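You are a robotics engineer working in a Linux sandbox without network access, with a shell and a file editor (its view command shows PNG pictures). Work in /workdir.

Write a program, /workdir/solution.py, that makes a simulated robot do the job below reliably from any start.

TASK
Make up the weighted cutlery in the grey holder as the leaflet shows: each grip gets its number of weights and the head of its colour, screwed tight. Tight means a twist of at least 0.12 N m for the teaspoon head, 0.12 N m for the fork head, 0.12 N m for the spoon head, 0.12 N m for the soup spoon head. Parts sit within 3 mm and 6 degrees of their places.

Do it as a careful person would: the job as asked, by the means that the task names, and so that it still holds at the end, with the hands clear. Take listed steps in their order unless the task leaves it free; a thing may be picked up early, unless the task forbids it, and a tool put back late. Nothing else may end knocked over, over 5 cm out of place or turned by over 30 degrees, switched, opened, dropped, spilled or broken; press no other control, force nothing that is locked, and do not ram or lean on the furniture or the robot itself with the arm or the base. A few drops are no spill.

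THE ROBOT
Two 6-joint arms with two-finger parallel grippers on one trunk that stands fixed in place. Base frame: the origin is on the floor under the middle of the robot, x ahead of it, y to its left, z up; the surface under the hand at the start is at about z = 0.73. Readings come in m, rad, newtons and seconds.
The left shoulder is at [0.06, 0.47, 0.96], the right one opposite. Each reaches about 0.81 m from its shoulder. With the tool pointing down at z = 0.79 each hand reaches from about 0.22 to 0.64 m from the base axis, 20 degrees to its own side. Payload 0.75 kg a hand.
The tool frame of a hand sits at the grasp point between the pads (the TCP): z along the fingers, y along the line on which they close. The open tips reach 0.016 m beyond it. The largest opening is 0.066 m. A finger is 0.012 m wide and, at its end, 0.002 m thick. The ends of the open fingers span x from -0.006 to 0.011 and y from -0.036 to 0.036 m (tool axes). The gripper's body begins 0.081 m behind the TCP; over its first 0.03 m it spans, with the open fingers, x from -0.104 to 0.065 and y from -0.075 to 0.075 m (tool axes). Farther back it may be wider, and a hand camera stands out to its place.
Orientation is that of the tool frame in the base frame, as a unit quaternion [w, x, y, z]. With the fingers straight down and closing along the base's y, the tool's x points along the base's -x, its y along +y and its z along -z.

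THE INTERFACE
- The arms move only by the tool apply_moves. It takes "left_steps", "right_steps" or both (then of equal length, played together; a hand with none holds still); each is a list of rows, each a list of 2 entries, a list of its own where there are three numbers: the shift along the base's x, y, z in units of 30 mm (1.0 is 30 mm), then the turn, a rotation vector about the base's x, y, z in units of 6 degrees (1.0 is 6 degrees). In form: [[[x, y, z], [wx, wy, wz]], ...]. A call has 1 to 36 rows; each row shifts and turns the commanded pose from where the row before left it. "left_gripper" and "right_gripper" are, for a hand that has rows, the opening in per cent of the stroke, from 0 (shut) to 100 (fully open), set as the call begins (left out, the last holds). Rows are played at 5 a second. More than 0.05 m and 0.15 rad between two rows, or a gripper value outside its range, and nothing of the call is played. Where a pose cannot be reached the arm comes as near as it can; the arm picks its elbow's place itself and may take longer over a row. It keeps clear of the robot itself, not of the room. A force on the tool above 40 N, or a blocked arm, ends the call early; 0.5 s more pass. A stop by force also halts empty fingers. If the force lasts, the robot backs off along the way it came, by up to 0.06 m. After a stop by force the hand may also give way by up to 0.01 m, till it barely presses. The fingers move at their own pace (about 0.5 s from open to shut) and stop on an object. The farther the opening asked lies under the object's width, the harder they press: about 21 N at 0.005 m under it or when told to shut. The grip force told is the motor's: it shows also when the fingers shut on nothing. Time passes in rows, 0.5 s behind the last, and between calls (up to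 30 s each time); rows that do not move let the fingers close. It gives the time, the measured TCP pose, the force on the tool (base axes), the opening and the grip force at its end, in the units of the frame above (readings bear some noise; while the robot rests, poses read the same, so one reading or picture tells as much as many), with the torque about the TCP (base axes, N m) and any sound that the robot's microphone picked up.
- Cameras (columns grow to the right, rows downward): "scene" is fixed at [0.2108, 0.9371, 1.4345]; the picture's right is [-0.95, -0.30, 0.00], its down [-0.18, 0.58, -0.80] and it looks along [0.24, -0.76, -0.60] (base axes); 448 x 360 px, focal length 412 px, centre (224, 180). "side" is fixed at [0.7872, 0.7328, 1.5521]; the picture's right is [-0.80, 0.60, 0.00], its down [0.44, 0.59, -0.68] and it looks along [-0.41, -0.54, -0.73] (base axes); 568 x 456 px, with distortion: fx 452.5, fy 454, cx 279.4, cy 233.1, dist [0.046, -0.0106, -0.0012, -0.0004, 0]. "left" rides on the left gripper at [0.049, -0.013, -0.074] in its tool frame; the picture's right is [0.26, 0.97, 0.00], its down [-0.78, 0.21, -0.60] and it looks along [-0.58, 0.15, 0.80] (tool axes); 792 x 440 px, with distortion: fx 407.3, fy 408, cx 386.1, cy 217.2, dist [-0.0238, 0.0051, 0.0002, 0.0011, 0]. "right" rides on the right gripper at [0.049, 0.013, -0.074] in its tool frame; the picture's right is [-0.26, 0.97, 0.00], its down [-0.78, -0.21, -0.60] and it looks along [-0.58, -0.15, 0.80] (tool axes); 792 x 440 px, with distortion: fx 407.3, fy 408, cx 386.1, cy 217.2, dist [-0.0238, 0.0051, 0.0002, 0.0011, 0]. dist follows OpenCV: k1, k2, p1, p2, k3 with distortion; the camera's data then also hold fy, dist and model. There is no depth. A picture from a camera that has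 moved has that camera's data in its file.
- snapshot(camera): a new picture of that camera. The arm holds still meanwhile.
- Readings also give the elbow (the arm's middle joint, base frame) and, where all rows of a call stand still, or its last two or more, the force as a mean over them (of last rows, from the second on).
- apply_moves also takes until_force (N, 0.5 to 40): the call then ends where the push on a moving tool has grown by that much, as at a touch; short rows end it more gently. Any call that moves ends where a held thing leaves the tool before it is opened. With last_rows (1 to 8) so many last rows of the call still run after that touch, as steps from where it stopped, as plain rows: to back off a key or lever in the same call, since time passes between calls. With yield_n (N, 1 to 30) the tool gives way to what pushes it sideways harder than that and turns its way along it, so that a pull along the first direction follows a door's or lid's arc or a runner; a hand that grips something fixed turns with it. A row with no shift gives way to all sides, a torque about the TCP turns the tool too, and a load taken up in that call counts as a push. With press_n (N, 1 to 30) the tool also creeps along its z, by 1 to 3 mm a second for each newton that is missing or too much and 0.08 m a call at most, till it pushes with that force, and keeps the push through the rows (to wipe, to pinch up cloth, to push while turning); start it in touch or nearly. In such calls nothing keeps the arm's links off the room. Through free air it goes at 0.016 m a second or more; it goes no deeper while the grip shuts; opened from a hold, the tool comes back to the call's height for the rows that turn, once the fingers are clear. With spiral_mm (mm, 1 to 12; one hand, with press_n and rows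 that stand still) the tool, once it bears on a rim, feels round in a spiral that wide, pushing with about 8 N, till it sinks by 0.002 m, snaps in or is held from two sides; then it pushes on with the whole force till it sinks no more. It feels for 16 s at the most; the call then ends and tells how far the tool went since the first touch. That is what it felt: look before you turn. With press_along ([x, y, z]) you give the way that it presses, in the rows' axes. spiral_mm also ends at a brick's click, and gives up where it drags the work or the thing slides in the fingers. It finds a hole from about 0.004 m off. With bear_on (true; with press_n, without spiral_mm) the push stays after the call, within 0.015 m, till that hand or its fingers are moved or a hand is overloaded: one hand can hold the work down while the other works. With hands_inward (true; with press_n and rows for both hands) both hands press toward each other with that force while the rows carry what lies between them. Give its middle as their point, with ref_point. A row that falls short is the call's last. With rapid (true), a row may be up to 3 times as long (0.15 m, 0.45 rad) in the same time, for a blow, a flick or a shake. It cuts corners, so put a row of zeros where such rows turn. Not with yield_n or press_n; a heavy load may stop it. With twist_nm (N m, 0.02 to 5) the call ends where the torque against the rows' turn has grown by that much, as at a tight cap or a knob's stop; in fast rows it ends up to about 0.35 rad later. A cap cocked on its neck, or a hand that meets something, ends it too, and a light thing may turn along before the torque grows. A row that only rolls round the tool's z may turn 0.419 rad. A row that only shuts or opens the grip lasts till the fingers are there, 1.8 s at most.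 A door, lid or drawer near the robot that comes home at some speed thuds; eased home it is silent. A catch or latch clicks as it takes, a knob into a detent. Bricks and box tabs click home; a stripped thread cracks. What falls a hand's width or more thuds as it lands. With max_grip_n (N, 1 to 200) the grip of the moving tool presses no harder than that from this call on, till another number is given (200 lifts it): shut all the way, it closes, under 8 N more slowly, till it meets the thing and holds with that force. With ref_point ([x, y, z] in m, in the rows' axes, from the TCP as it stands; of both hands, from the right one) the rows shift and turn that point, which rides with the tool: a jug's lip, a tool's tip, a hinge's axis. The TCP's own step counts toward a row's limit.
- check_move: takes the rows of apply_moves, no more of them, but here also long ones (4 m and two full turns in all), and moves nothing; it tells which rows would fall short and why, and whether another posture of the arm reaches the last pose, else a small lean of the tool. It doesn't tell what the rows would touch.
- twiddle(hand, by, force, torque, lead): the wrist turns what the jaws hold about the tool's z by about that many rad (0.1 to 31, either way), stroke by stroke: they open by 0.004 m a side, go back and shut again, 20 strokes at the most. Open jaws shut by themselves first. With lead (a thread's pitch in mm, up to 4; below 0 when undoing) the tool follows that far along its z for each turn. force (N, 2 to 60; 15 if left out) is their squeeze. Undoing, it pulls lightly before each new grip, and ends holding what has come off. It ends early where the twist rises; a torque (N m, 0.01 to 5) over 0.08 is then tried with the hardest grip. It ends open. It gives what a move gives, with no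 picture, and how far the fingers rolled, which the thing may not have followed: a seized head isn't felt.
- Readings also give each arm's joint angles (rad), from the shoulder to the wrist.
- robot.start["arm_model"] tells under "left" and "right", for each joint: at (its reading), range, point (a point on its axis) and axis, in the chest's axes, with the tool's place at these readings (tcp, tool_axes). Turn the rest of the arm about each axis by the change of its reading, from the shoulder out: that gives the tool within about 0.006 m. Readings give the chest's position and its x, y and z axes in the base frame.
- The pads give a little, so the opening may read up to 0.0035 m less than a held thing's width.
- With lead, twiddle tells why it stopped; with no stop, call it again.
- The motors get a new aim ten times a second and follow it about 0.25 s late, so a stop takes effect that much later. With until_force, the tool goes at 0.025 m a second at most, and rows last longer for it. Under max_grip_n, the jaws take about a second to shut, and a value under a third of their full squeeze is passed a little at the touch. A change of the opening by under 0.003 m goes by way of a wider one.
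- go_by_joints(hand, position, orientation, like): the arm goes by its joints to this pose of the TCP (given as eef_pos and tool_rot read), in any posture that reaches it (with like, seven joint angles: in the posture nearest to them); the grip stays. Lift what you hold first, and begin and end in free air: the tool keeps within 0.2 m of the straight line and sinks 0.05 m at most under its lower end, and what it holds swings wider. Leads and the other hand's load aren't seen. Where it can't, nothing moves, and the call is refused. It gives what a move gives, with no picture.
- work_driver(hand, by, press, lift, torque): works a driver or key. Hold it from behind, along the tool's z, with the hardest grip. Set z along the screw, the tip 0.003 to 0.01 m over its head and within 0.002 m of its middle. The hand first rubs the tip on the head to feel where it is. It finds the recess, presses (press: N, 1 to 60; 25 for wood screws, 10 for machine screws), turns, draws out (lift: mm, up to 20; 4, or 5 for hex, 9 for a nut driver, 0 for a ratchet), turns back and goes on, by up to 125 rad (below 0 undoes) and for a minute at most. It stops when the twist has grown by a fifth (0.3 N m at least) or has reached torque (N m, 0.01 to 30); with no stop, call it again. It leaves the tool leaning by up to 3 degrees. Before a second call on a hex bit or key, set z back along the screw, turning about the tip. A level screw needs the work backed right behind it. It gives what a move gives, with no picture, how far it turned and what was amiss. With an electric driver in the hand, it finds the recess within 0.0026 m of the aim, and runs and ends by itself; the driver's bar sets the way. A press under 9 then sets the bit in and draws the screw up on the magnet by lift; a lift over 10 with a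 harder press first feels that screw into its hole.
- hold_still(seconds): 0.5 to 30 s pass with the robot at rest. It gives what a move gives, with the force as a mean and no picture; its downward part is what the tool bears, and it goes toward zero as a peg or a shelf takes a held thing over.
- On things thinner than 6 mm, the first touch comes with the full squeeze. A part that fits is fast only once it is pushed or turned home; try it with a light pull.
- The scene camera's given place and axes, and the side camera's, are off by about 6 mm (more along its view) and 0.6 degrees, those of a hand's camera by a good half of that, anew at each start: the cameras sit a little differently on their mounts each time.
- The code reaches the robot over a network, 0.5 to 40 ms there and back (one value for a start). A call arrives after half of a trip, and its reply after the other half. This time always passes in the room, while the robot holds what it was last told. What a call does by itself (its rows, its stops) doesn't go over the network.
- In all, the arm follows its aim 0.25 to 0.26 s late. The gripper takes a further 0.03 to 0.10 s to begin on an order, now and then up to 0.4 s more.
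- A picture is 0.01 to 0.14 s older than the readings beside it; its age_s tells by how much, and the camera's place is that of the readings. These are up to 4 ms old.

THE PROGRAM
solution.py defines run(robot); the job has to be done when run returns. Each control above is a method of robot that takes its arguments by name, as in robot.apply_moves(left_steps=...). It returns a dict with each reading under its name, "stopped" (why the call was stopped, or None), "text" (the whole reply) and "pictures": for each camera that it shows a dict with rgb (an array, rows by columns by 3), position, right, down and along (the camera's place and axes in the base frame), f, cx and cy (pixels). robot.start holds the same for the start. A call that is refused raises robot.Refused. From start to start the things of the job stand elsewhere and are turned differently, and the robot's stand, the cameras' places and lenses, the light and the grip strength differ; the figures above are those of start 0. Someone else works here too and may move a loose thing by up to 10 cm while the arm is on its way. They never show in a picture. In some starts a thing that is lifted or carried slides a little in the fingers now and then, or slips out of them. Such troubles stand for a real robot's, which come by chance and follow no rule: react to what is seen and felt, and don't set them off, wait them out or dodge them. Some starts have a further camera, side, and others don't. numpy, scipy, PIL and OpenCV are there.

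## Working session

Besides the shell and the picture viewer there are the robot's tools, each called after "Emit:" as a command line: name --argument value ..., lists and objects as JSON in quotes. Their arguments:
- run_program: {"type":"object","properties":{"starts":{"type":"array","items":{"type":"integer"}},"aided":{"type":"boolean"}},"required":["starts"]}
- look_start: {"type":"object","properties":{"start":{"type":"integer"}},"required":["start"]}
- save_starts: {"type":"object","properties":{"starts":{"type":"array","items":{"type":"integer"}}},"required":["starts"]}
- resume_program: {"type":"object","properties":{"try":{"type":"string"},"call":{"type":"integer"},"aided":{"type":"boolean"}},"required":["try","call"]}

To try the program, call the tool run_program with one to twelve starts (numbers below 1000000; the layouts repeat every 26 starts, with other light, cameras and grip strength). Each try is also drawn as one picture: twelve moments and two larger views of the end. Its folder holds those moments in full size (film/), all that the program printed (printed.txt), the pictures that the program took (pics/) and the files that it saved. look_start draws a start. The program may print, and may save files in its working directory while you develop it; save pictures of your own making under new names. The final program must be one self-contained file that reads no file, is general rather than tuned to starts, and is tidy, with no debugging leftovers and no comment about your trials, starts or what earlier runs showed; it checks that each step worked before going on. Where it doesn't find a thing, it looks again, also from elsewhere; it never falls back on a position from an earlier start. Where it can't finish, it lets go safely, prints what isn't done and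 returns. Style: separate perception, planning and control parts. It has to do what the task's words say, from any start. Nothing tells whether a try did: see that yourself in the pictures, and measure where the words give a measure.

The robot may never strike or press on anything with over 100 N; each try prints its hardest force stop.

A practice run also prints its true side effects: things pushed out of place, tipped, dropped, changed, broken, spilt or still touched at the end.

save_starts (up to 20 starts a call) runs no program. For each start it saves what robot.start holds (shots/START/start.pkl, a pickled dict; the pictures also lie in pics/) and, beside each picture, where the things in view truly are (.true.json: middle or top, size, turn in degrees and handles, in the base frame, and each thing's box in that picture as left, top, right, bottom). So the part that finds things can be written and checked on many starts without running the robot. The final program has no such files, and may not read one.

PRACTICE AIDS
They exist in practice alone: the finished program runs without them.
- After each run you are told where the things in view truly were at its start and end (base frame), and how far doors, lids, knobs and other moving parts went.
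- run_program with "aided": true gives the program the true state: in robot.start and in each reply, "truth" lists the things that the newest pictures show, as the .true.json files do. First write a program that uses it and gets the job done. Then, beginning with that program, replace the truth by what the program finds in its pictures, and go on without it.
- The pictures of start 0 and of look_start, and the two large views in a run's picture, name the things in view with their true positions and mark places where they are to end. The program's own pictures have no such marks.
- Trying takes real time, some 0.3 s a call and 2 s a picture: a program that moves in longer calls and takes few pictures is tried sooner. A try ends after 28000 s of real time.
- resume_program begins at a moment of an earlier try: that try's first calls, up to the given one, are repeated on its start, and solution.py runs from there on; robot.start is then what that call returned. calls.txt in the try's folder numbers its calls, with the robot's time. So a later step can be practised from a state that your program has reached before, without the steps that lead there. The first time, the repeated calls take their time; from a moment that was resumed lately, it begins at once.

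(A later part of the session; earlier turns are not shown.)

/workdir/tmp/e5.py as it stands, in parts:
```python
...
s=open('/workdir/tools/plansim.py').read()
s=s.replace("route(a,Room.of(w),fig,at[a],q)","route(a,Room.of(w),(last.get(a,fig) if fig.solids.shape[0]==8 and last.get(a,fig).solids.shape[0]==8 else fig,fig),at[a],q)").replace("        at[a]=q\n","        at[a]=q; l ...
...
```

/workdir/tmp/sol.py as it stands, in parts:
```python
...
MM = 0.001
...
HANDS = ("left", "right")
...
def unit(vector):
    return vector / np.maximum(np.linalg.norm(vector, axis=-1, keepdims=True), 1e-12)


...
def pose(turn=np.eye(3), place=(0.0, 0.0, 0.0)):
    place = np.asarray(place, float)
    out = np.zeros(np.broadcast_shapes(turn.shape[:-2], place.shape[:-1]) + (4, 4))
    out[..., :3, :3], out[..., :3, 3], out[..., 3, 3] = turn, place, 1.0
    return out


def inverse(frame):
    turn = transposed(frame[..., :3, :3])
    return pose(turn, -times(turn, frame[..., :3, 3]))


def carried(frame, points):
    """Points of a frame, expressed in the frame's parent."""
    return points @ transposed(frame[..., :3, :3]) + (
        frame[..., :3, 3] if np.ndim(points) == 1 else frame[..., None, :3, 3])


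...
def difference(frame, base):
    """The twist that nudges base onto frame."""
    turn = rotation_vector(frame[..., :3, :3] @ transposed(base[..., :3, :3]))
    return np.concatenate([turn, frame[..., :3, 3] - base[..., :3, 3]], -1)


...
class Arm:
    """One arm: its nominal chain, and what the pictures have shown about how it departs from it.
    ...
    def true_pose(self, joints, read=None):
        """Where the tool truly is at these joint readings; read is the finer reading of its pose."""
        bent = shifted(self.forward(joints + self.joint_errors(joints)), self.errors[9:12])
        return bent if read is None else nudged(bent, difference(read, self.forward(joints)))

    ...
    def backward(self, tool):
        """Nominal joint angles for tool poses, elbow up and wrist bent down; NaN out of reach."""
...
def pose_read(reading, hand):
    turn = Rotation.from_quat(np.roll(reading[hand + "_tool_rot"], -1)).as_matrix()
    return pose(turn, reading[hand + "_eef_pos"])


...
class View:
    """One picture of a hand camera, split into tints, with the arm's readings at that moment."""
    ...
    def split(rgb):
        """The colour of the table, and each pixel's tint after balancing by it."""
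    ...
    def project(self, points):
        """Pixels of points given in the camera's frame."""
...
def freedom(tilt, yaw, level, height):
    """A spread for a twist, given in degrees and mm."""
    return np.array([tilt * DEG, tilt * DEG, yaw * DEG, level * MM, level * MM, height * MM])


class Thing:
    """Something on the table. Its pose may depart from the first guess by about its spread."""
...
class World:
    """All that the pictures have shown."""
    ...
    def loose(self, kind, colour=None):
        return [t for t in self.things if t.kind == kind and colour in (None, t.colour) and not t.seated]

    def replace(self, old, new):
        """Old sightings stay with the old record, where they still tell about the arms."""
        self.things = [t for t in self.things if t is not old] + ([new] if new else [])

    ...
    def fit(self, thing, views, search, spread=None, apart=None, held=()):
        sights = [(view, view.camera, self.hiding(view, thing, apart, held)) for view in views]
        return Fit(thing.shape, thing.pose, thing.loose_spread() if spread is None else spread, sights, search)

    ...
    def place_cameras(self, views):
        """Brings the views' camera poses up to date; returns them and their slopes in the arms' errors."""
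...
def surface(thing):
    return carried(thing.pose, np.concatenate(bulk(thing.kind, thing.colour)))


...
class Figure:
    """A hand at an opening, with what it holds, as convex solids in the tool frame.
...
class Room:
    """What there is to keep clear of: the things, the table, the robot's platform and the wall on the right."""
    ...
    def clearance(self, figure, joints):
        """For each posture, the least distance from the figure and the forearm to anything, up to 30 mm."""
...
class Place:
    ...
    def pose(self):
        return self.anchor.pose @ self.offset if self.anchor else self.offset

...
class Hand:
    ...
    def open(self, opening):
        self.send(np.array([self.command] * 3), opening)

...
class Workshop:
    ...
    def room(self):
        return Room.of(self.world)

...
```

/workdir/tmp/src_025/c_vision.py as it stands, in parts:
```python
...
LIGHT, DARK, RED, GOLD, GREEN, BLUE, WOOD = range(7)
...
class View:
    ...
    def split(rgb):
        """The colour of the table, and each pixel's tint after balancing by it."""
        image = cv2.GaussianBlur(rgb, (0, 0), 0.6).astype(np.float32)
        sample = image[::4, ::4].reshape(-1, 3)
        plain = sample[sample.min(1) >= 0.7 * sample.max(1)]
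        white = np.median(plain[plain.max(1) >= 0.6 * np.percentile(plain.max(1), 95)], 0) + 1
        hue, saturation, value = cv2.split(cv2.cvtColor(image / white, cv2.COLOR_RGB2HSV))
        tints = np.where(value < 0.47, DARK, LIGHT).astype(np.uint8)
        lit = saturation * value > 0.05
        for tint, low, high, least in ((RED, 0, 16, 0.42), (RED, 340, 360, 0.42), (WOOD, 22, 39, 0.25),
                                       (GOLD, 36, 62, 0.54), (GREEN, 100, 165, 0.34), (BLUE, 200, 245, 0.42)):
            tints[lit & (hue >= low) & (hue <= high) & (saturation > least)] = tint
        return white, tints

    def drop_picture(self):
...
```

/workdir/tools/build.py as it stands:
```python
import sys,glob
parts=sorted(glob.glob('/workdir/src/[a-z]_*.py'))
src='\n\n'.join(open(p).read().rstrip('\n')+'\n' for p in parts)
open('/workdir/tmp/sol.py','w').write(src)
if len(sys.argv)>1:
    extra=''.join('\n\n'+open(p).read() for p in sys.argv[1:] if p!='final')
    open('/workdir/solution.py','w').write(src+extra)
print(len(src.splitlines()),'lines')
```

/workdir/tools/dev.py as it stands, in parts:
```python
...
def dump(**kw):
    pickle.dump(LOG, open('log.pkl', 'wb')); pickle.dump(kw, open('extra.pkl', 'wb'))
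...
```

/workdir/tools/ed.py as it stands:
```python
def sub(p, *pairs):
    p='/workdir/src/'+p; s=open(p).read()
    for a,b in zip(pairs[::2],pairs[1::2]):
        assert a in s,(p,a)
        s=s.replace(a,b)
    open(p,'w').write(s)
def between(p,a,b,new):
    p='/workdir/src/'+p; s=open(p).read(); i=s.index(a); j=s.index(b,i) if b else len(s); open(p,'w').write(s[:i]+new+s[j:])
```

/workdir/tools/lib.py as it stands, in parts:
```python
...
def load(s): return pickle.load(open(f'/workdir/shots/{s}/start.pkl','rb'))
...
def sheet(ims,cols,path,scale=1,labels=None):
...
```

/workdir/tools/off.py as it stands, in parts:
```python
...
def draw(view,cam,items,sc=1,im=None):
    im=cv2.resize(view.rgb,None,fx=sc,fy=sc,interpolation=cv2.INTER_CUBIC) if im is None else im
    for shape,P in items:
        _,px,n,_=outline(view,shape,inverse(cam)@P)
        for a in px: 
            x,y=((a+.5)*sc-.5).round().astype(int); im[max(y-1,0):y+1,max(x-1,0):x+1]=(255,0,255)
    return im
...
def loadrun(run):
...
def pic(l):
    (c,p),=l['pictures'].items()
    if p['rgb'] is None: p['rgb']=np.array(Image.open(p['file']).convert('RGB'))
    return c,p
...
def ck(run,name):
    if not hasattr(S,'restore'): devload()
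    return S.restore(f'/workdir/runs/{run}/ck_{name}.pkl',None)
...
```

View /workdir/tmp/v.png

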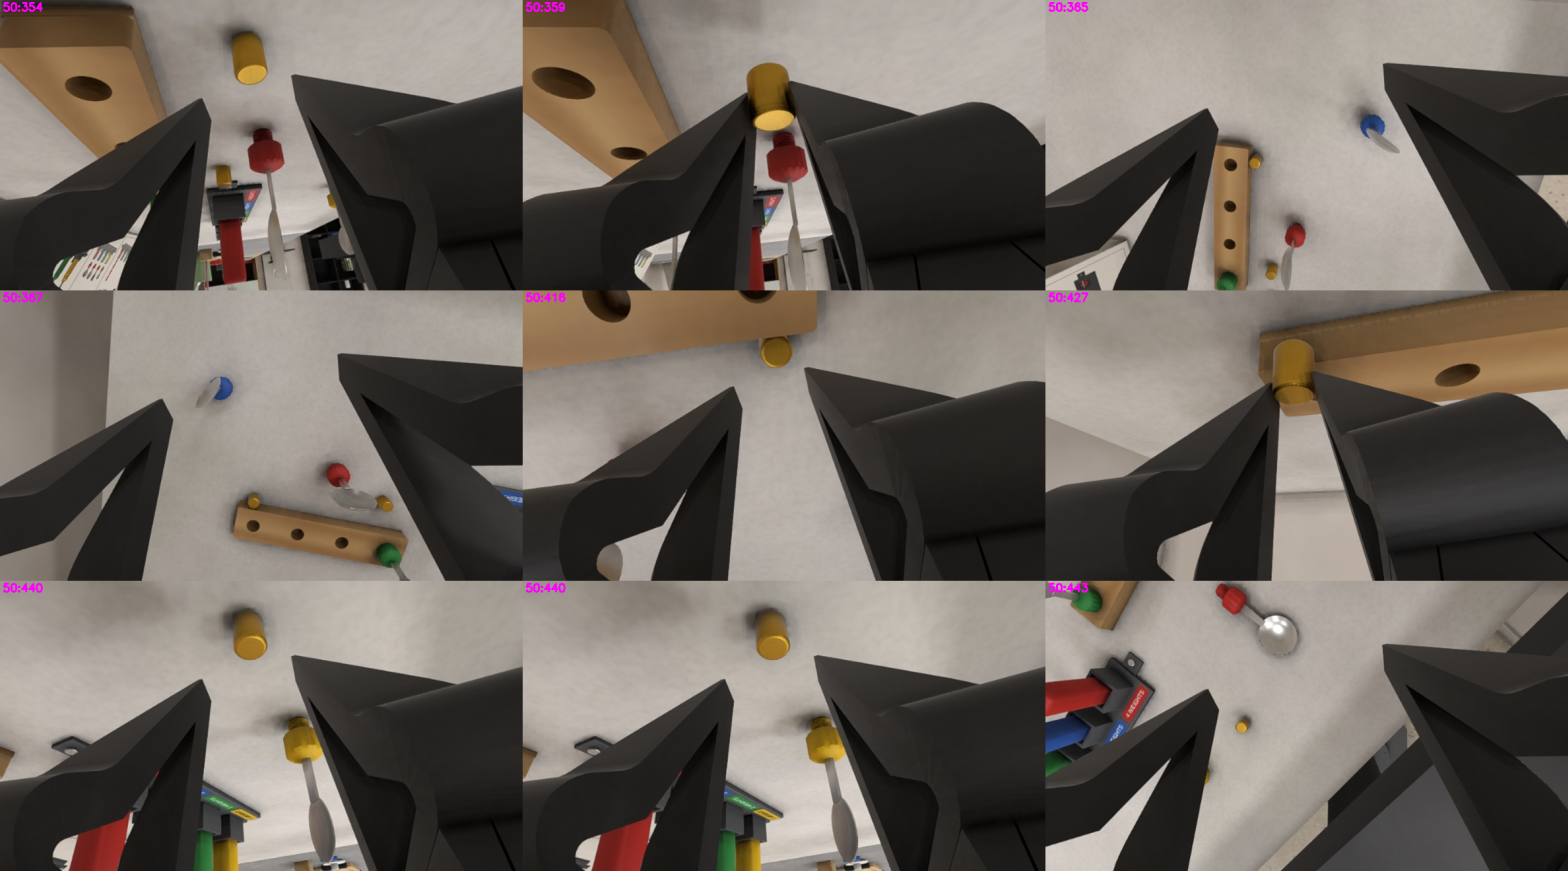

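View /workdir/tmp/v3.png

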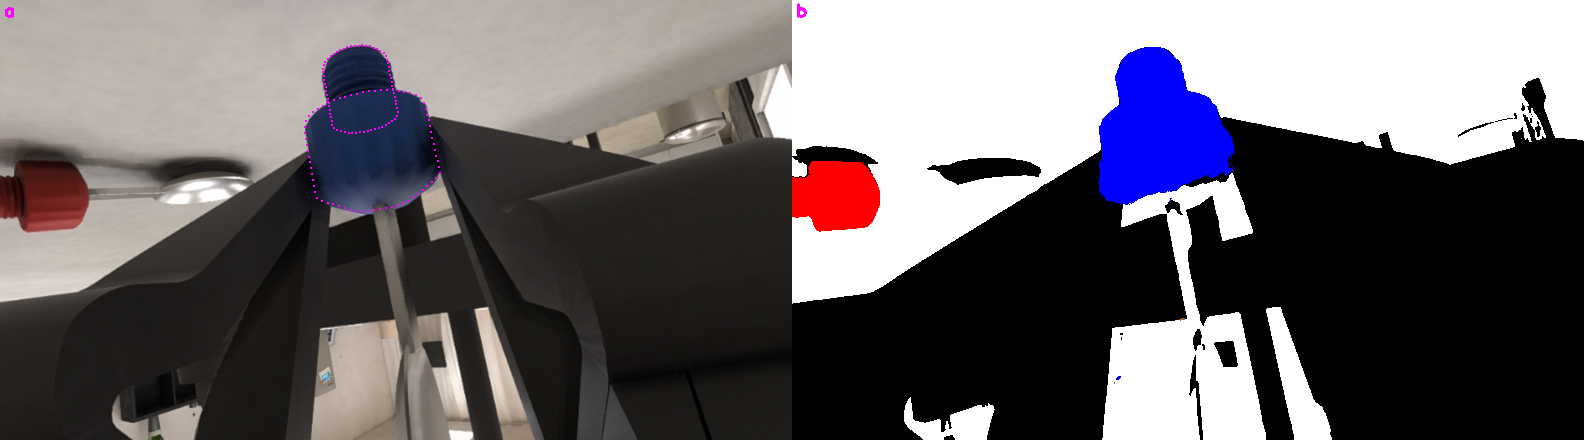

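```bash
cd /workdir && awk '{n=substr($1,2)+0; if(n>=416 && n<=440) print}' runs/027_start50/notes.txt | cut -c1-120; cat > tmp/x5.py <<'EOF'
from off import *
L,X=loadrun('027_start50')
for i in range(360,446):
    if L[i]['call']=='snapshot':
        print(i,[(np.round(t['centre'],3).tolist()) for t in L[i]['truth'] if 'soup' in t['name']],[(np.round(t['centre'],4).tolist()) for t in L[i]['truth'] if 'weight' in t['name'] and t['centre'][1]<-0.05 and t['centre'][0]<.4])
EOF
./py tmp/x5.py; ls runs/027_start50/ck_*
```

```text
[416] SETBACK things have shifted by the brass weight None
[416] PLAN brass weight [ 0.56 -0.3 ] right lean 18 [ 0.35 -0.1 ]
[422] arrive [-0.42  0.58 -0.74 -0.93 -2.17 -2.8 ]
[425] pick brass weight [ 0.68  0.44 -0.78  0.13  1.28  1.79] width 0.0146
[427] held None
[431] held [-0.27  0.66  0.09  1.89  1.01 -1.44]
[432] arrive [-0.14 -0.1  -0.35  0.24 -0.03  4.14]
[435] in 1.887 1.524 0 [-0.41  0.09  1.52] [-0.13  0.2  -0.3 ] [-3.3, -2.4, 14.8]
[436] open []
[438] confirm brass weight True [ 0.01  0.    0.   -0.36  0.1  -0.01]
[438] PLAN brass weight [ 0.35 -0.1 ] right lean 20 direct
[440] SETBACK the brass weight is not where it was [ 0.35 -0.1   0.74]
365 [] []
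367 [] []
369 [] []
372 [] []
379 [] []
383 [] [[0.349, -0.102, 0.751]]
390 [] [[0.349, -0.101, 0.74]]
392 [] [[0.349, -0.101, 0.74]]
397 [] [[0.35, -0.102, 0.763]]
401 [] []
412 [] []
416 [] []
420 [] []
427 [] []
431 [] [[0.347, -0.102, 0.753]]
438 [] [[0.347, -0.103, 0.74]]
440 [] [[0.347, -0.103, 0.74]]
443 [] [[0.347, -0.103, 0.74]]
445 [] [[0.347, -0.103, 0.74]]
runs/027_start50/ck_grip1.pkl
runs/027_start50/ck_grip2.pkl
runs/027_start50/ck_grip3.pkl
runs/027_start50/ck_grip4.pkl
runs/027_start50/ck_head_green.pkl
runs/027_start50/ck_head_yellow.pkl
runs/027_start50/ck_on_green.pkl
runs/027_start50/ck_on_yellow.pkl
runs/027_start50/ck_survey.pkl
runs/027_start50/ck_weight_blue1.pkl
runs/027_start50/ck_weight_blue2.pkl
runs/027_start50/ck_weight_blue3.pkl
runs/027_start50/ck_weight_green1.pkl
runs/027_start50/ck_weight_green2.pkl
runs/027_start50/ck_weight_red1.pkl
runs/027_start50/ck_weight_red2.pkl
runs/027_start50/ck_weight_red3.pkl
runs/027_start50/ck_weight_red4.pkl
runs/027_start50/ck_weight_yellow1.pkl
```

```bash
cd /workdir && cat > tmp/x6.py <<'EOF'
from off import *
r='027_start50'; L,X=loadrun(r); J=ck(r,'weight_red3')[0]; w=J.world
red=w.loose('head','red')[0]; print(red.pose[:3,3]); a=w.arms['right']; room=Room({red:surface(red)},-1)
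for i in range(411,440):
    l=L[i]; q=a.backward(pose_read(l,'right')); print(i,l['call'][:8],(a.true_pose(q)[:3,3]*1000).round(),'clear %.1f'%(1000*room.clearance(Figure(a,l['right_grip_width'],margin=0),q[None])[0]),[s[:60] for s in l['text'].split('heard')[1:]])
cam,p=pic(L[440]); v=View(w.arms[cam],L[440],p); w.place_cameras([v])
t=Thing('weight','brass',pose(place=[.347,-.103,.73])); f=w.fit(t,[v],3*MM); print(f.quality,f.matched,f.expected)
pal=np.array([[255,255,255],[0,0,0],[255,0,0],[255,200,0],[0,200,0],[0,0,255],[150,100,50]],np.uint8)
ims=[draw(v,v.camera,[(t.shape,f.pose)],1),pal[v.tints]]
for c in (412,420,431,438): ims.append(pic(L[c])[1]['rgb'])
sheet(ims,3,'/workdir/tmp/v3.png',.66,['440','440','412','420','431','438'])
EOF
./py tmp/x6.py
```

```text
[ 0.5  -0.2   0.73]
411 apply_mo [518. -28. 894.] clear 30.0 []
412 snapshot [518. -28. 894.] clear 30.0 []
413 apply_mo [520. -28. 902.] clear 30.0 []
414 apply_mo [ 557. -291.  904.] clear 30.0 []
415 apply_mo [ 556. -291.  803.] clear 14.6 []
416 snapshot [ 556. -291.  803.] clear 14.6 []
417 apply_mo [ 557. -289.  825.] clear 30.0 []
418 apply_mo [ 550. -298.  826.] clear 30.0 []
419 apply_mo [ 548. -298.  801.] clear 15.0 []
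420 snapshot [ 548. -298.  801.] clear 15.0 []
421 apply_mo [ 559. -294.  804.] clear -2.0 []
422 apply_mo [ 557. -298.  758.] clear -12.5 []
423 apply_mo [ 557. -296.  758.] clear -13.3 []
424 apply_mo [ 558. -295.  761.] clear -11.1 []
425 apply_mo [ 558. -295.  762.] clear -10.2 []
426 apply_mo [ 557. -296.  784.] clear -8.5 []
427 snapshot [ 557. -296.  784.] clear -8.5 []
428 apply_mo [ 502. -315.  898.] clear 30.0 []
429 apply_mo [ 312. -150.  900.] clear 30.0 []
430 apply_mo [ 350. -100.  776.] clear 30.0 []
431 snapshot [ 350. -100.  776.] clear 30.0 []
432 apply_mo [ 352. -100.  765.] clear 19.8 []
433 apply_mo [ 351. -100.  763.] clear 17.8 []
434 apply_mo [ 352. -100.  763.] clear 17.7 []
435 apply_mo [ 351. -100.  762.] clear 17.2 []
436 apply_mo [ 349. -104.  753.] clear 7.8 []
437 apply_mo [ 351. -115.  784.] clear 30.0 []
438 snapshot [ 351. -115.  784.] clear 30.0 []
439 apply_mo [ 348. -114.  796.] clear 30.0 []
0.4626865671641791 [31] [67]
```

View /workdir/tmp/v3.png

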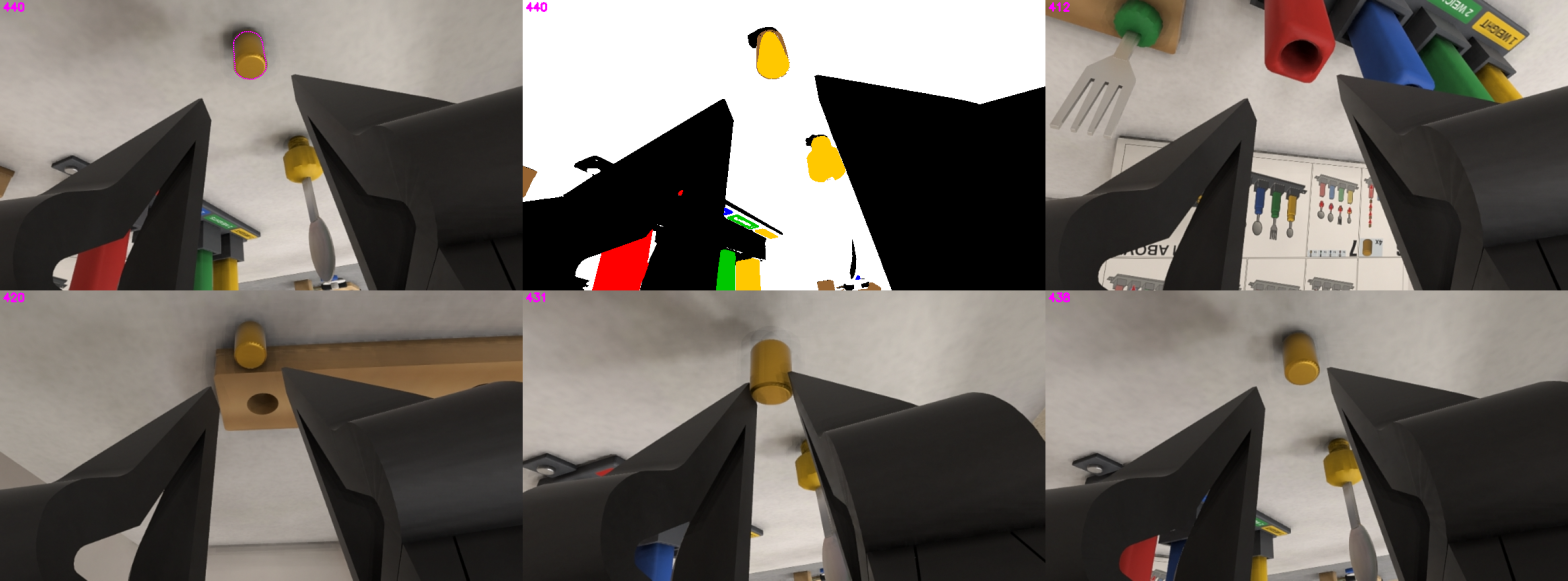

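```bash
cd /workdir && cat > tmp/x7.py <<'EOF'
from off import *
import re
D=[]
for r in sorted(os.path.basename(p) for p in glob.glob('/workdir/runs/02[3457]_start*')):
    try: L,X=loadrun(r); w=ck(r,'survey')[0].world
    except Exception as e: print(r,e); continue
    for h in HANDS: w.arms[h].errors=X['errors'][h]
    calls=[int(m.group(1)) for m in re.finditer(r'\[(\d+)\] PLAN brass',open(f'/workdir/runs/{r}/notes.txt').read())]
    for c0 in calls[::2]:
        c=next((k for k in range(c0+1,min(c0+12,len(L))) if L[k]['call']=='snapshot'),None)
        if c is None or 'truth' not in L[c]: continue
        cam,p=pic(L[c]); v=View(w.arms[cam],L[c],p); w.place_cameras([v])
        T=[t for t in L[c]['truth'] if 'weight' in t['name'] and abs(t['centre'][2]-.74)<.0008]
        if not T: continue
        t=min(T,key=lambda t:np.linalg.norm(np.array(t['centre'])-v.camera[:3,3])); P=np.array(t['centre'])
        if np.linalg.norm(P-v.camera[:3,3])>.2: continue
        D.append((r,c,cam,{k:x for k,x in L[c].items() if k not in('pictures','truth','kw','text')},{**p,'rgb':None},v.camera,P,X['errors'][cam])); p['rgb']=None
pickle.dump(D,open('/workdir/tmp/wviews.pkl','wb')); print(len(D))
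EOF
./py tmp/x7.py
cat > tmp/x8.py <<'EOF'
from off import *
D=pickle.load(open('/workdir/tmp/wviews.pkl','rb')); st=load(22); arms={h:Arm(h,st) for h in HANDS}; w=World(arms); R=[]; C=[]
for r,c,cam,l,p,camera,P,err in D:
    arms[cam].errors=err; v=View(arms[cam],l,{**p,'rgb':np.array(Image.open(p['file']).convert('RGB'))}); v.camera=camera
    t=Thing('weight','brass',pose(place=[P[0],P[1],.73])); f=w.fit(t,[v],3*MM,freedom(.4,.1,12,1.15))
    R.append((f.quality,*difference(f.pose,t.pose)[3:]*1000, unit((P-camera[:3,3])*[1,1,0])@difference(f.pose,t.pose)[3:]*1000))
    x,y=v.project(carried(inverse(camera),P)).astype(int); pal=np.array([[255,255,255],[0,0,0],[255,0,0],[255,200,0],[0,200,0],[0,0,255],[150,100,50]],np.uint8)
    cut=lambda im: np.pad(im,((55,55),(55,55),(0,0)))[y:y+110,x+10:x+100]
    C.append((f.quality,r[2:3]+':'+r[9:],np.hstack([cut(v.rgb),cut(pal[v.tints])])))
R=np.array(R); print('q pct',np.percentile(R[:,0],[0,2,5,10,25,50]),'n<.55',(R[:,0]<.55).sum(),'rms',R[:,1:].std(0),'mean',R[:,1:].mean(0))
C.sort(key=lambda c:c[0]); sheet([c[2] for c in C[:24]],6,'/workdir/tmp/v3.png',1.4,['%s %.2f'%(c[1],c[0]) for c in C[:24]])
EOF
./py tmp/x8.py
```

```text
206
q pct [0.   0.   0.   0.   0.02 0.92] n<.55 78 rms [2.57 2.47 0.94 2.5 ] mean [ 0.24 -0.53  0.19 -0.04]Traceback (most recent call last):
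  File "/workdir/tmp/x8.py", line 11, in <module>
    C.sort(key=lambda c:c[0]); sheet([c[2] for c in C[:24]],6,'/workdir/tmp/v3.png',1.4,['%s %.2f'%(c[1],c[0]) for c in C[:24]])
                               ~~~~~^^^^^^^^^^^^^^^^^^^^^^^^^^^^^^^^^^^^^^^^^^^^^^^^^^^^^^^^^^^^^^^^^^^^^^^^^^^^^^^^^^^^^^^^^^^^
  File "/workdir/tools/lib.py", line 17, in sheet
    i=i.copy(); cv2.putText(i,str(labels[k]),(4,16),0,0.55,(255,0,255),2)
                ~~~~~~~~~~~^^^^^^^^^^^^^^^^^^^^^^^^^^^^^^^^^^^^^^^^^^^^^^
cv2.error: OpenCV(4.12.0) :-1: error: (-5:Bad argument) in function 'putText'
> Overload resolution failed:
>  - Layout of the output array img is incompatible with cv::Mat
>  - Expected Ptr<cv::UMat> for argument 'img'
```

```bash
cd /workdir && sed -i 's/np.hstack(\[cut(v.rgb),cut(pal\[v.tints\])\])/np.ascontiguousarray(np.hstack([cut(v.rgb),cut(pal[v.tints])]),np.uint8)/' tmp/x8.py && sed -i 's/C.sort(key=lambda c:c\[0\]);/import collections; print(collections.Counter(c[1] for c in C if c[0]<.2)); C.sort(key=lambda c:c[0]);/' tmp/x8.py && ./py tmp/x8.py; ls runs/023_start*/pics | head -5; du -sh runs
```

```text
q pct [0.   0.   0.   0.   0.02 0.92] n<.55 78 rms [2.57 2.47 0.94 2.5 ] mean [ 0.24 -0.53  0.19 -0.04]
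Counter({'7:26': 6, '5:16': 5, '3:0': 4, '3:2': 4, '7:28': 4, '7:33': 4, '7:41': 4, '7:47': 4, '3:1': 3, '3:5': 3, '4:7': 3, '4:8': 3, '3:11': 2, '3:20': 2, '3:23': 2, '4:2': 2, '4:9': 2, '5:15': 2, '5:22': 2, '7:50': 2, '4:10': 1, '4:13': 1, '4:14': 1, '4:4': 1, '5:17': 1, '5:18': 1, '5:19': 1, '5:21': 1})
runs/023_start0/pics:
000_left.json
000_left.png
000_right.json
000_right.png
4.5G	runsTraceback (most recent call last):
  File "/workdir/tmp/x8.py", line 11, in <module>
    import collections; print(collections.Counter(c[1] for c in C if c[0]<.2)); C.sort(key=lambda c:c[0]); sheet([c[2] for c in C[:24]],6,'/workdir/tmp/v3.png',1.4,['%s %.2f'%(c[1],c[0]) for c in C[:24]])
                                                                                                           ~~~~~^^^^^^^^^^^^^^^^^^^^^^^^^^^^^^^^^^^^^^^^^^^^^^^^^^^^^^^^^^^^^^^^^^^^^^^^^^^^^^^^^^^^^^^^^^^^
  File "/workdir/tools/lib.py", line 17, in sheet
    i=i.copy(); cv2.putText(i,str(labels[k]),(4,16),0,0.55,(255,0,255),2)
                ~~~~~~~~~~~^^^^^^^^^^^^^^^^^^^^^^^^^^^^^^^^^^^^^^^^^^^^^^
cv2.error: OpenCV(4.12.0) :-1: error: (-5:Bad argument) in function 'putText'
> Overload resolution failed:
>  - Layout of the output array img is incompatible with cv::Mat
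>  - Expected Ptr<cv::UMat> for argument 'img'
```

```bash
cd /workdir && python3 - <<'EOF'
s=open('tmp/x7.py').read()
s=s.replace("""calls=[int(m.group(1)) for m in re.finditer(r'\\[(\\d+)\\] PLAN brass',""","""calls=[(int(m.group(1)),np.array(m.group(2).split(),float)) for m in re.finditer(r'\\[(\\d+)\\] PLAN brass weight \\[(.*?)\\]',""").replace('for c0 in calls[::2]','for c0,xy in calls[::2]')
s=s.replace("t=min(T,key=lambda t:np.linalg.norm(np.array(t['centre'])-v.camera[:3,3]))","t=min(T,key=lambda t:np.linalg.norm(np.array(t['centre'])[:2]-xy))").replace(">.2: continue",">.2 or np.linalg.norm(P[:2]-xy)>.009: continue")
open('tmp/x7.py','w').write(s)
EOF
./py tmp/x7.py; ./py tmp/x8.py
```

```text
164
q pct [0.03 0.03 0.06 0.22 0.9  0.96] n<.55 24 rms [2.85 2.75 0.96 2.67] mean [ 0.23 -0.55  0.44 -0.24]
Counter({'5:16': 4, '3:0': 3, '7:26': 3, '3:1': 1, '4:8': 1, '4:9': 1, '7:28': 1, '7:41': 1, '7:47': 1, '7:50': 1})
```

View /workdir/tmp/v3.png

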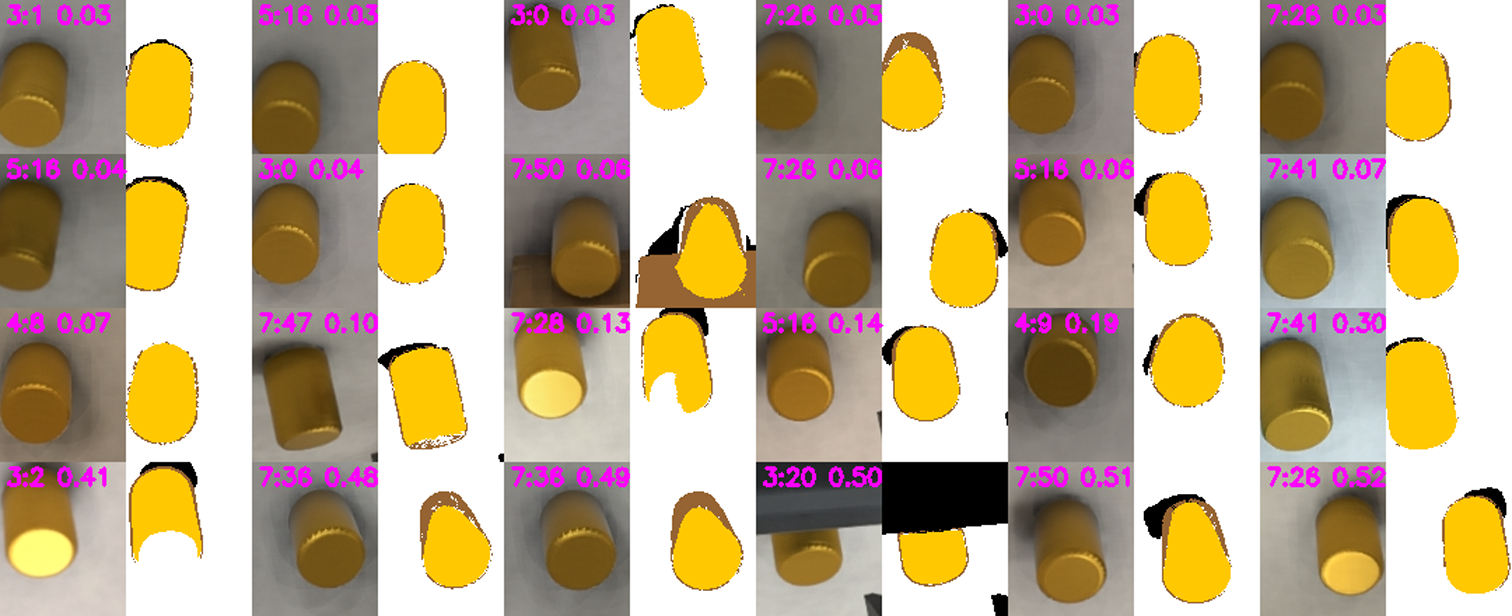

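```bash
cd /workdir && sed -i 's/f=w.fit(t,\[v\],3\*MM,freedom(.4,.1,12,1.15))/t.pose=max((w.fit(t,[v],s*MM,freedom(.4,.1,12,1.15)) for s in (3,6,10)),key=lambda f:f.quality).pose; f=w.fit(t,[v],3*MM,freedom(.4,.1,12,1.15)); t.pose=pose(place=[P[0],P[1],.73])/; s/^R=np.array(R);/R=np.array(R); np.save(sys.argv[1],R);/' tmp/x8.py && ./py tmp/x8.py tmp/ra.npy
cat > tmp/e40.py <<'EOF'
import sys; sys.path.insert(0,'/workdir/tools')
from ed import *
sub('c_vision.py', '''        return white, tints
''', '''        golden = (tints == GOLD) | lit & (hue >= 26) & (hue <= 68) & (saturation > 0.28)
        count, patches = cv2.connectedComponents(golden.astype(np.uint8), connectivity=4)
        shares = np.bincount(patches[tints == GOLD], minlength=count) / np.bincount(patches.ravel())
        tints[(shares > 0.45)[patches]] = GOLD
        return white, tints
''', '''"""The colour of the table, and each pixel's tint after balancing by it."""''', '''"""The colour of the table, and each pixel's tint after balancing by it.

        Brass pales where it mirrors the table or the light, so gold takes in the pale parts of its patches.
        """''')
EOF
python3 tmp/e40.py; ./py tmp/x8.py tmp/rb.npy; python3 -c "
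import numpy as np
a,b=np.load('tmp/ra.npy'),np.load('tmp/rb.npy'); g=a[:,0]>.85; d=b[g]-a[g]; print(d.mean(0).round(2),d.std(0).round(2)); print(np.sort(b[:,0]-a[:,0])[:8].round(2)); print((b-a)[~g].round(1)[:,[0,4]].T)"
```

```text
q pct [0.41 0.48 0.66 0.8  0.93 0.97] n<.55 6 rms [3.03 3.26 1.09 2.92] mean [ 0.3  -0.83  0.57 -0.3 ]
Counter()
q pct [0.41 0.66 0.83 0.94 0.99 1.  ] n<.55 2 rms [3.08 3.28 0.74 2.96] mean [ 0.08 -0.84  1.06 -0.65]
Counter()
[ 0.02 -0.24 -0.04  0.53 -0.39] [0.04 0.32 0.31 0.56 0.31]
[-0.09 -0.07 -0.07 -0.04 -0.04 -0.04 -0.04 -0.03]
[[ 0.3  0.   0.2  0.2  0.2  0.2  0.2  0.2  0.2  0.   0.   0.1  0.2  0.2
   0.   0.2  0.   0.4]
 [-0.2 -0.1 -2.2 -1.   1.1  1.   1.1  1.   0.  -0.4 -0.1 -0.6  0.3  0.2
  -0.1  0.5  0.  -0.6]]
```

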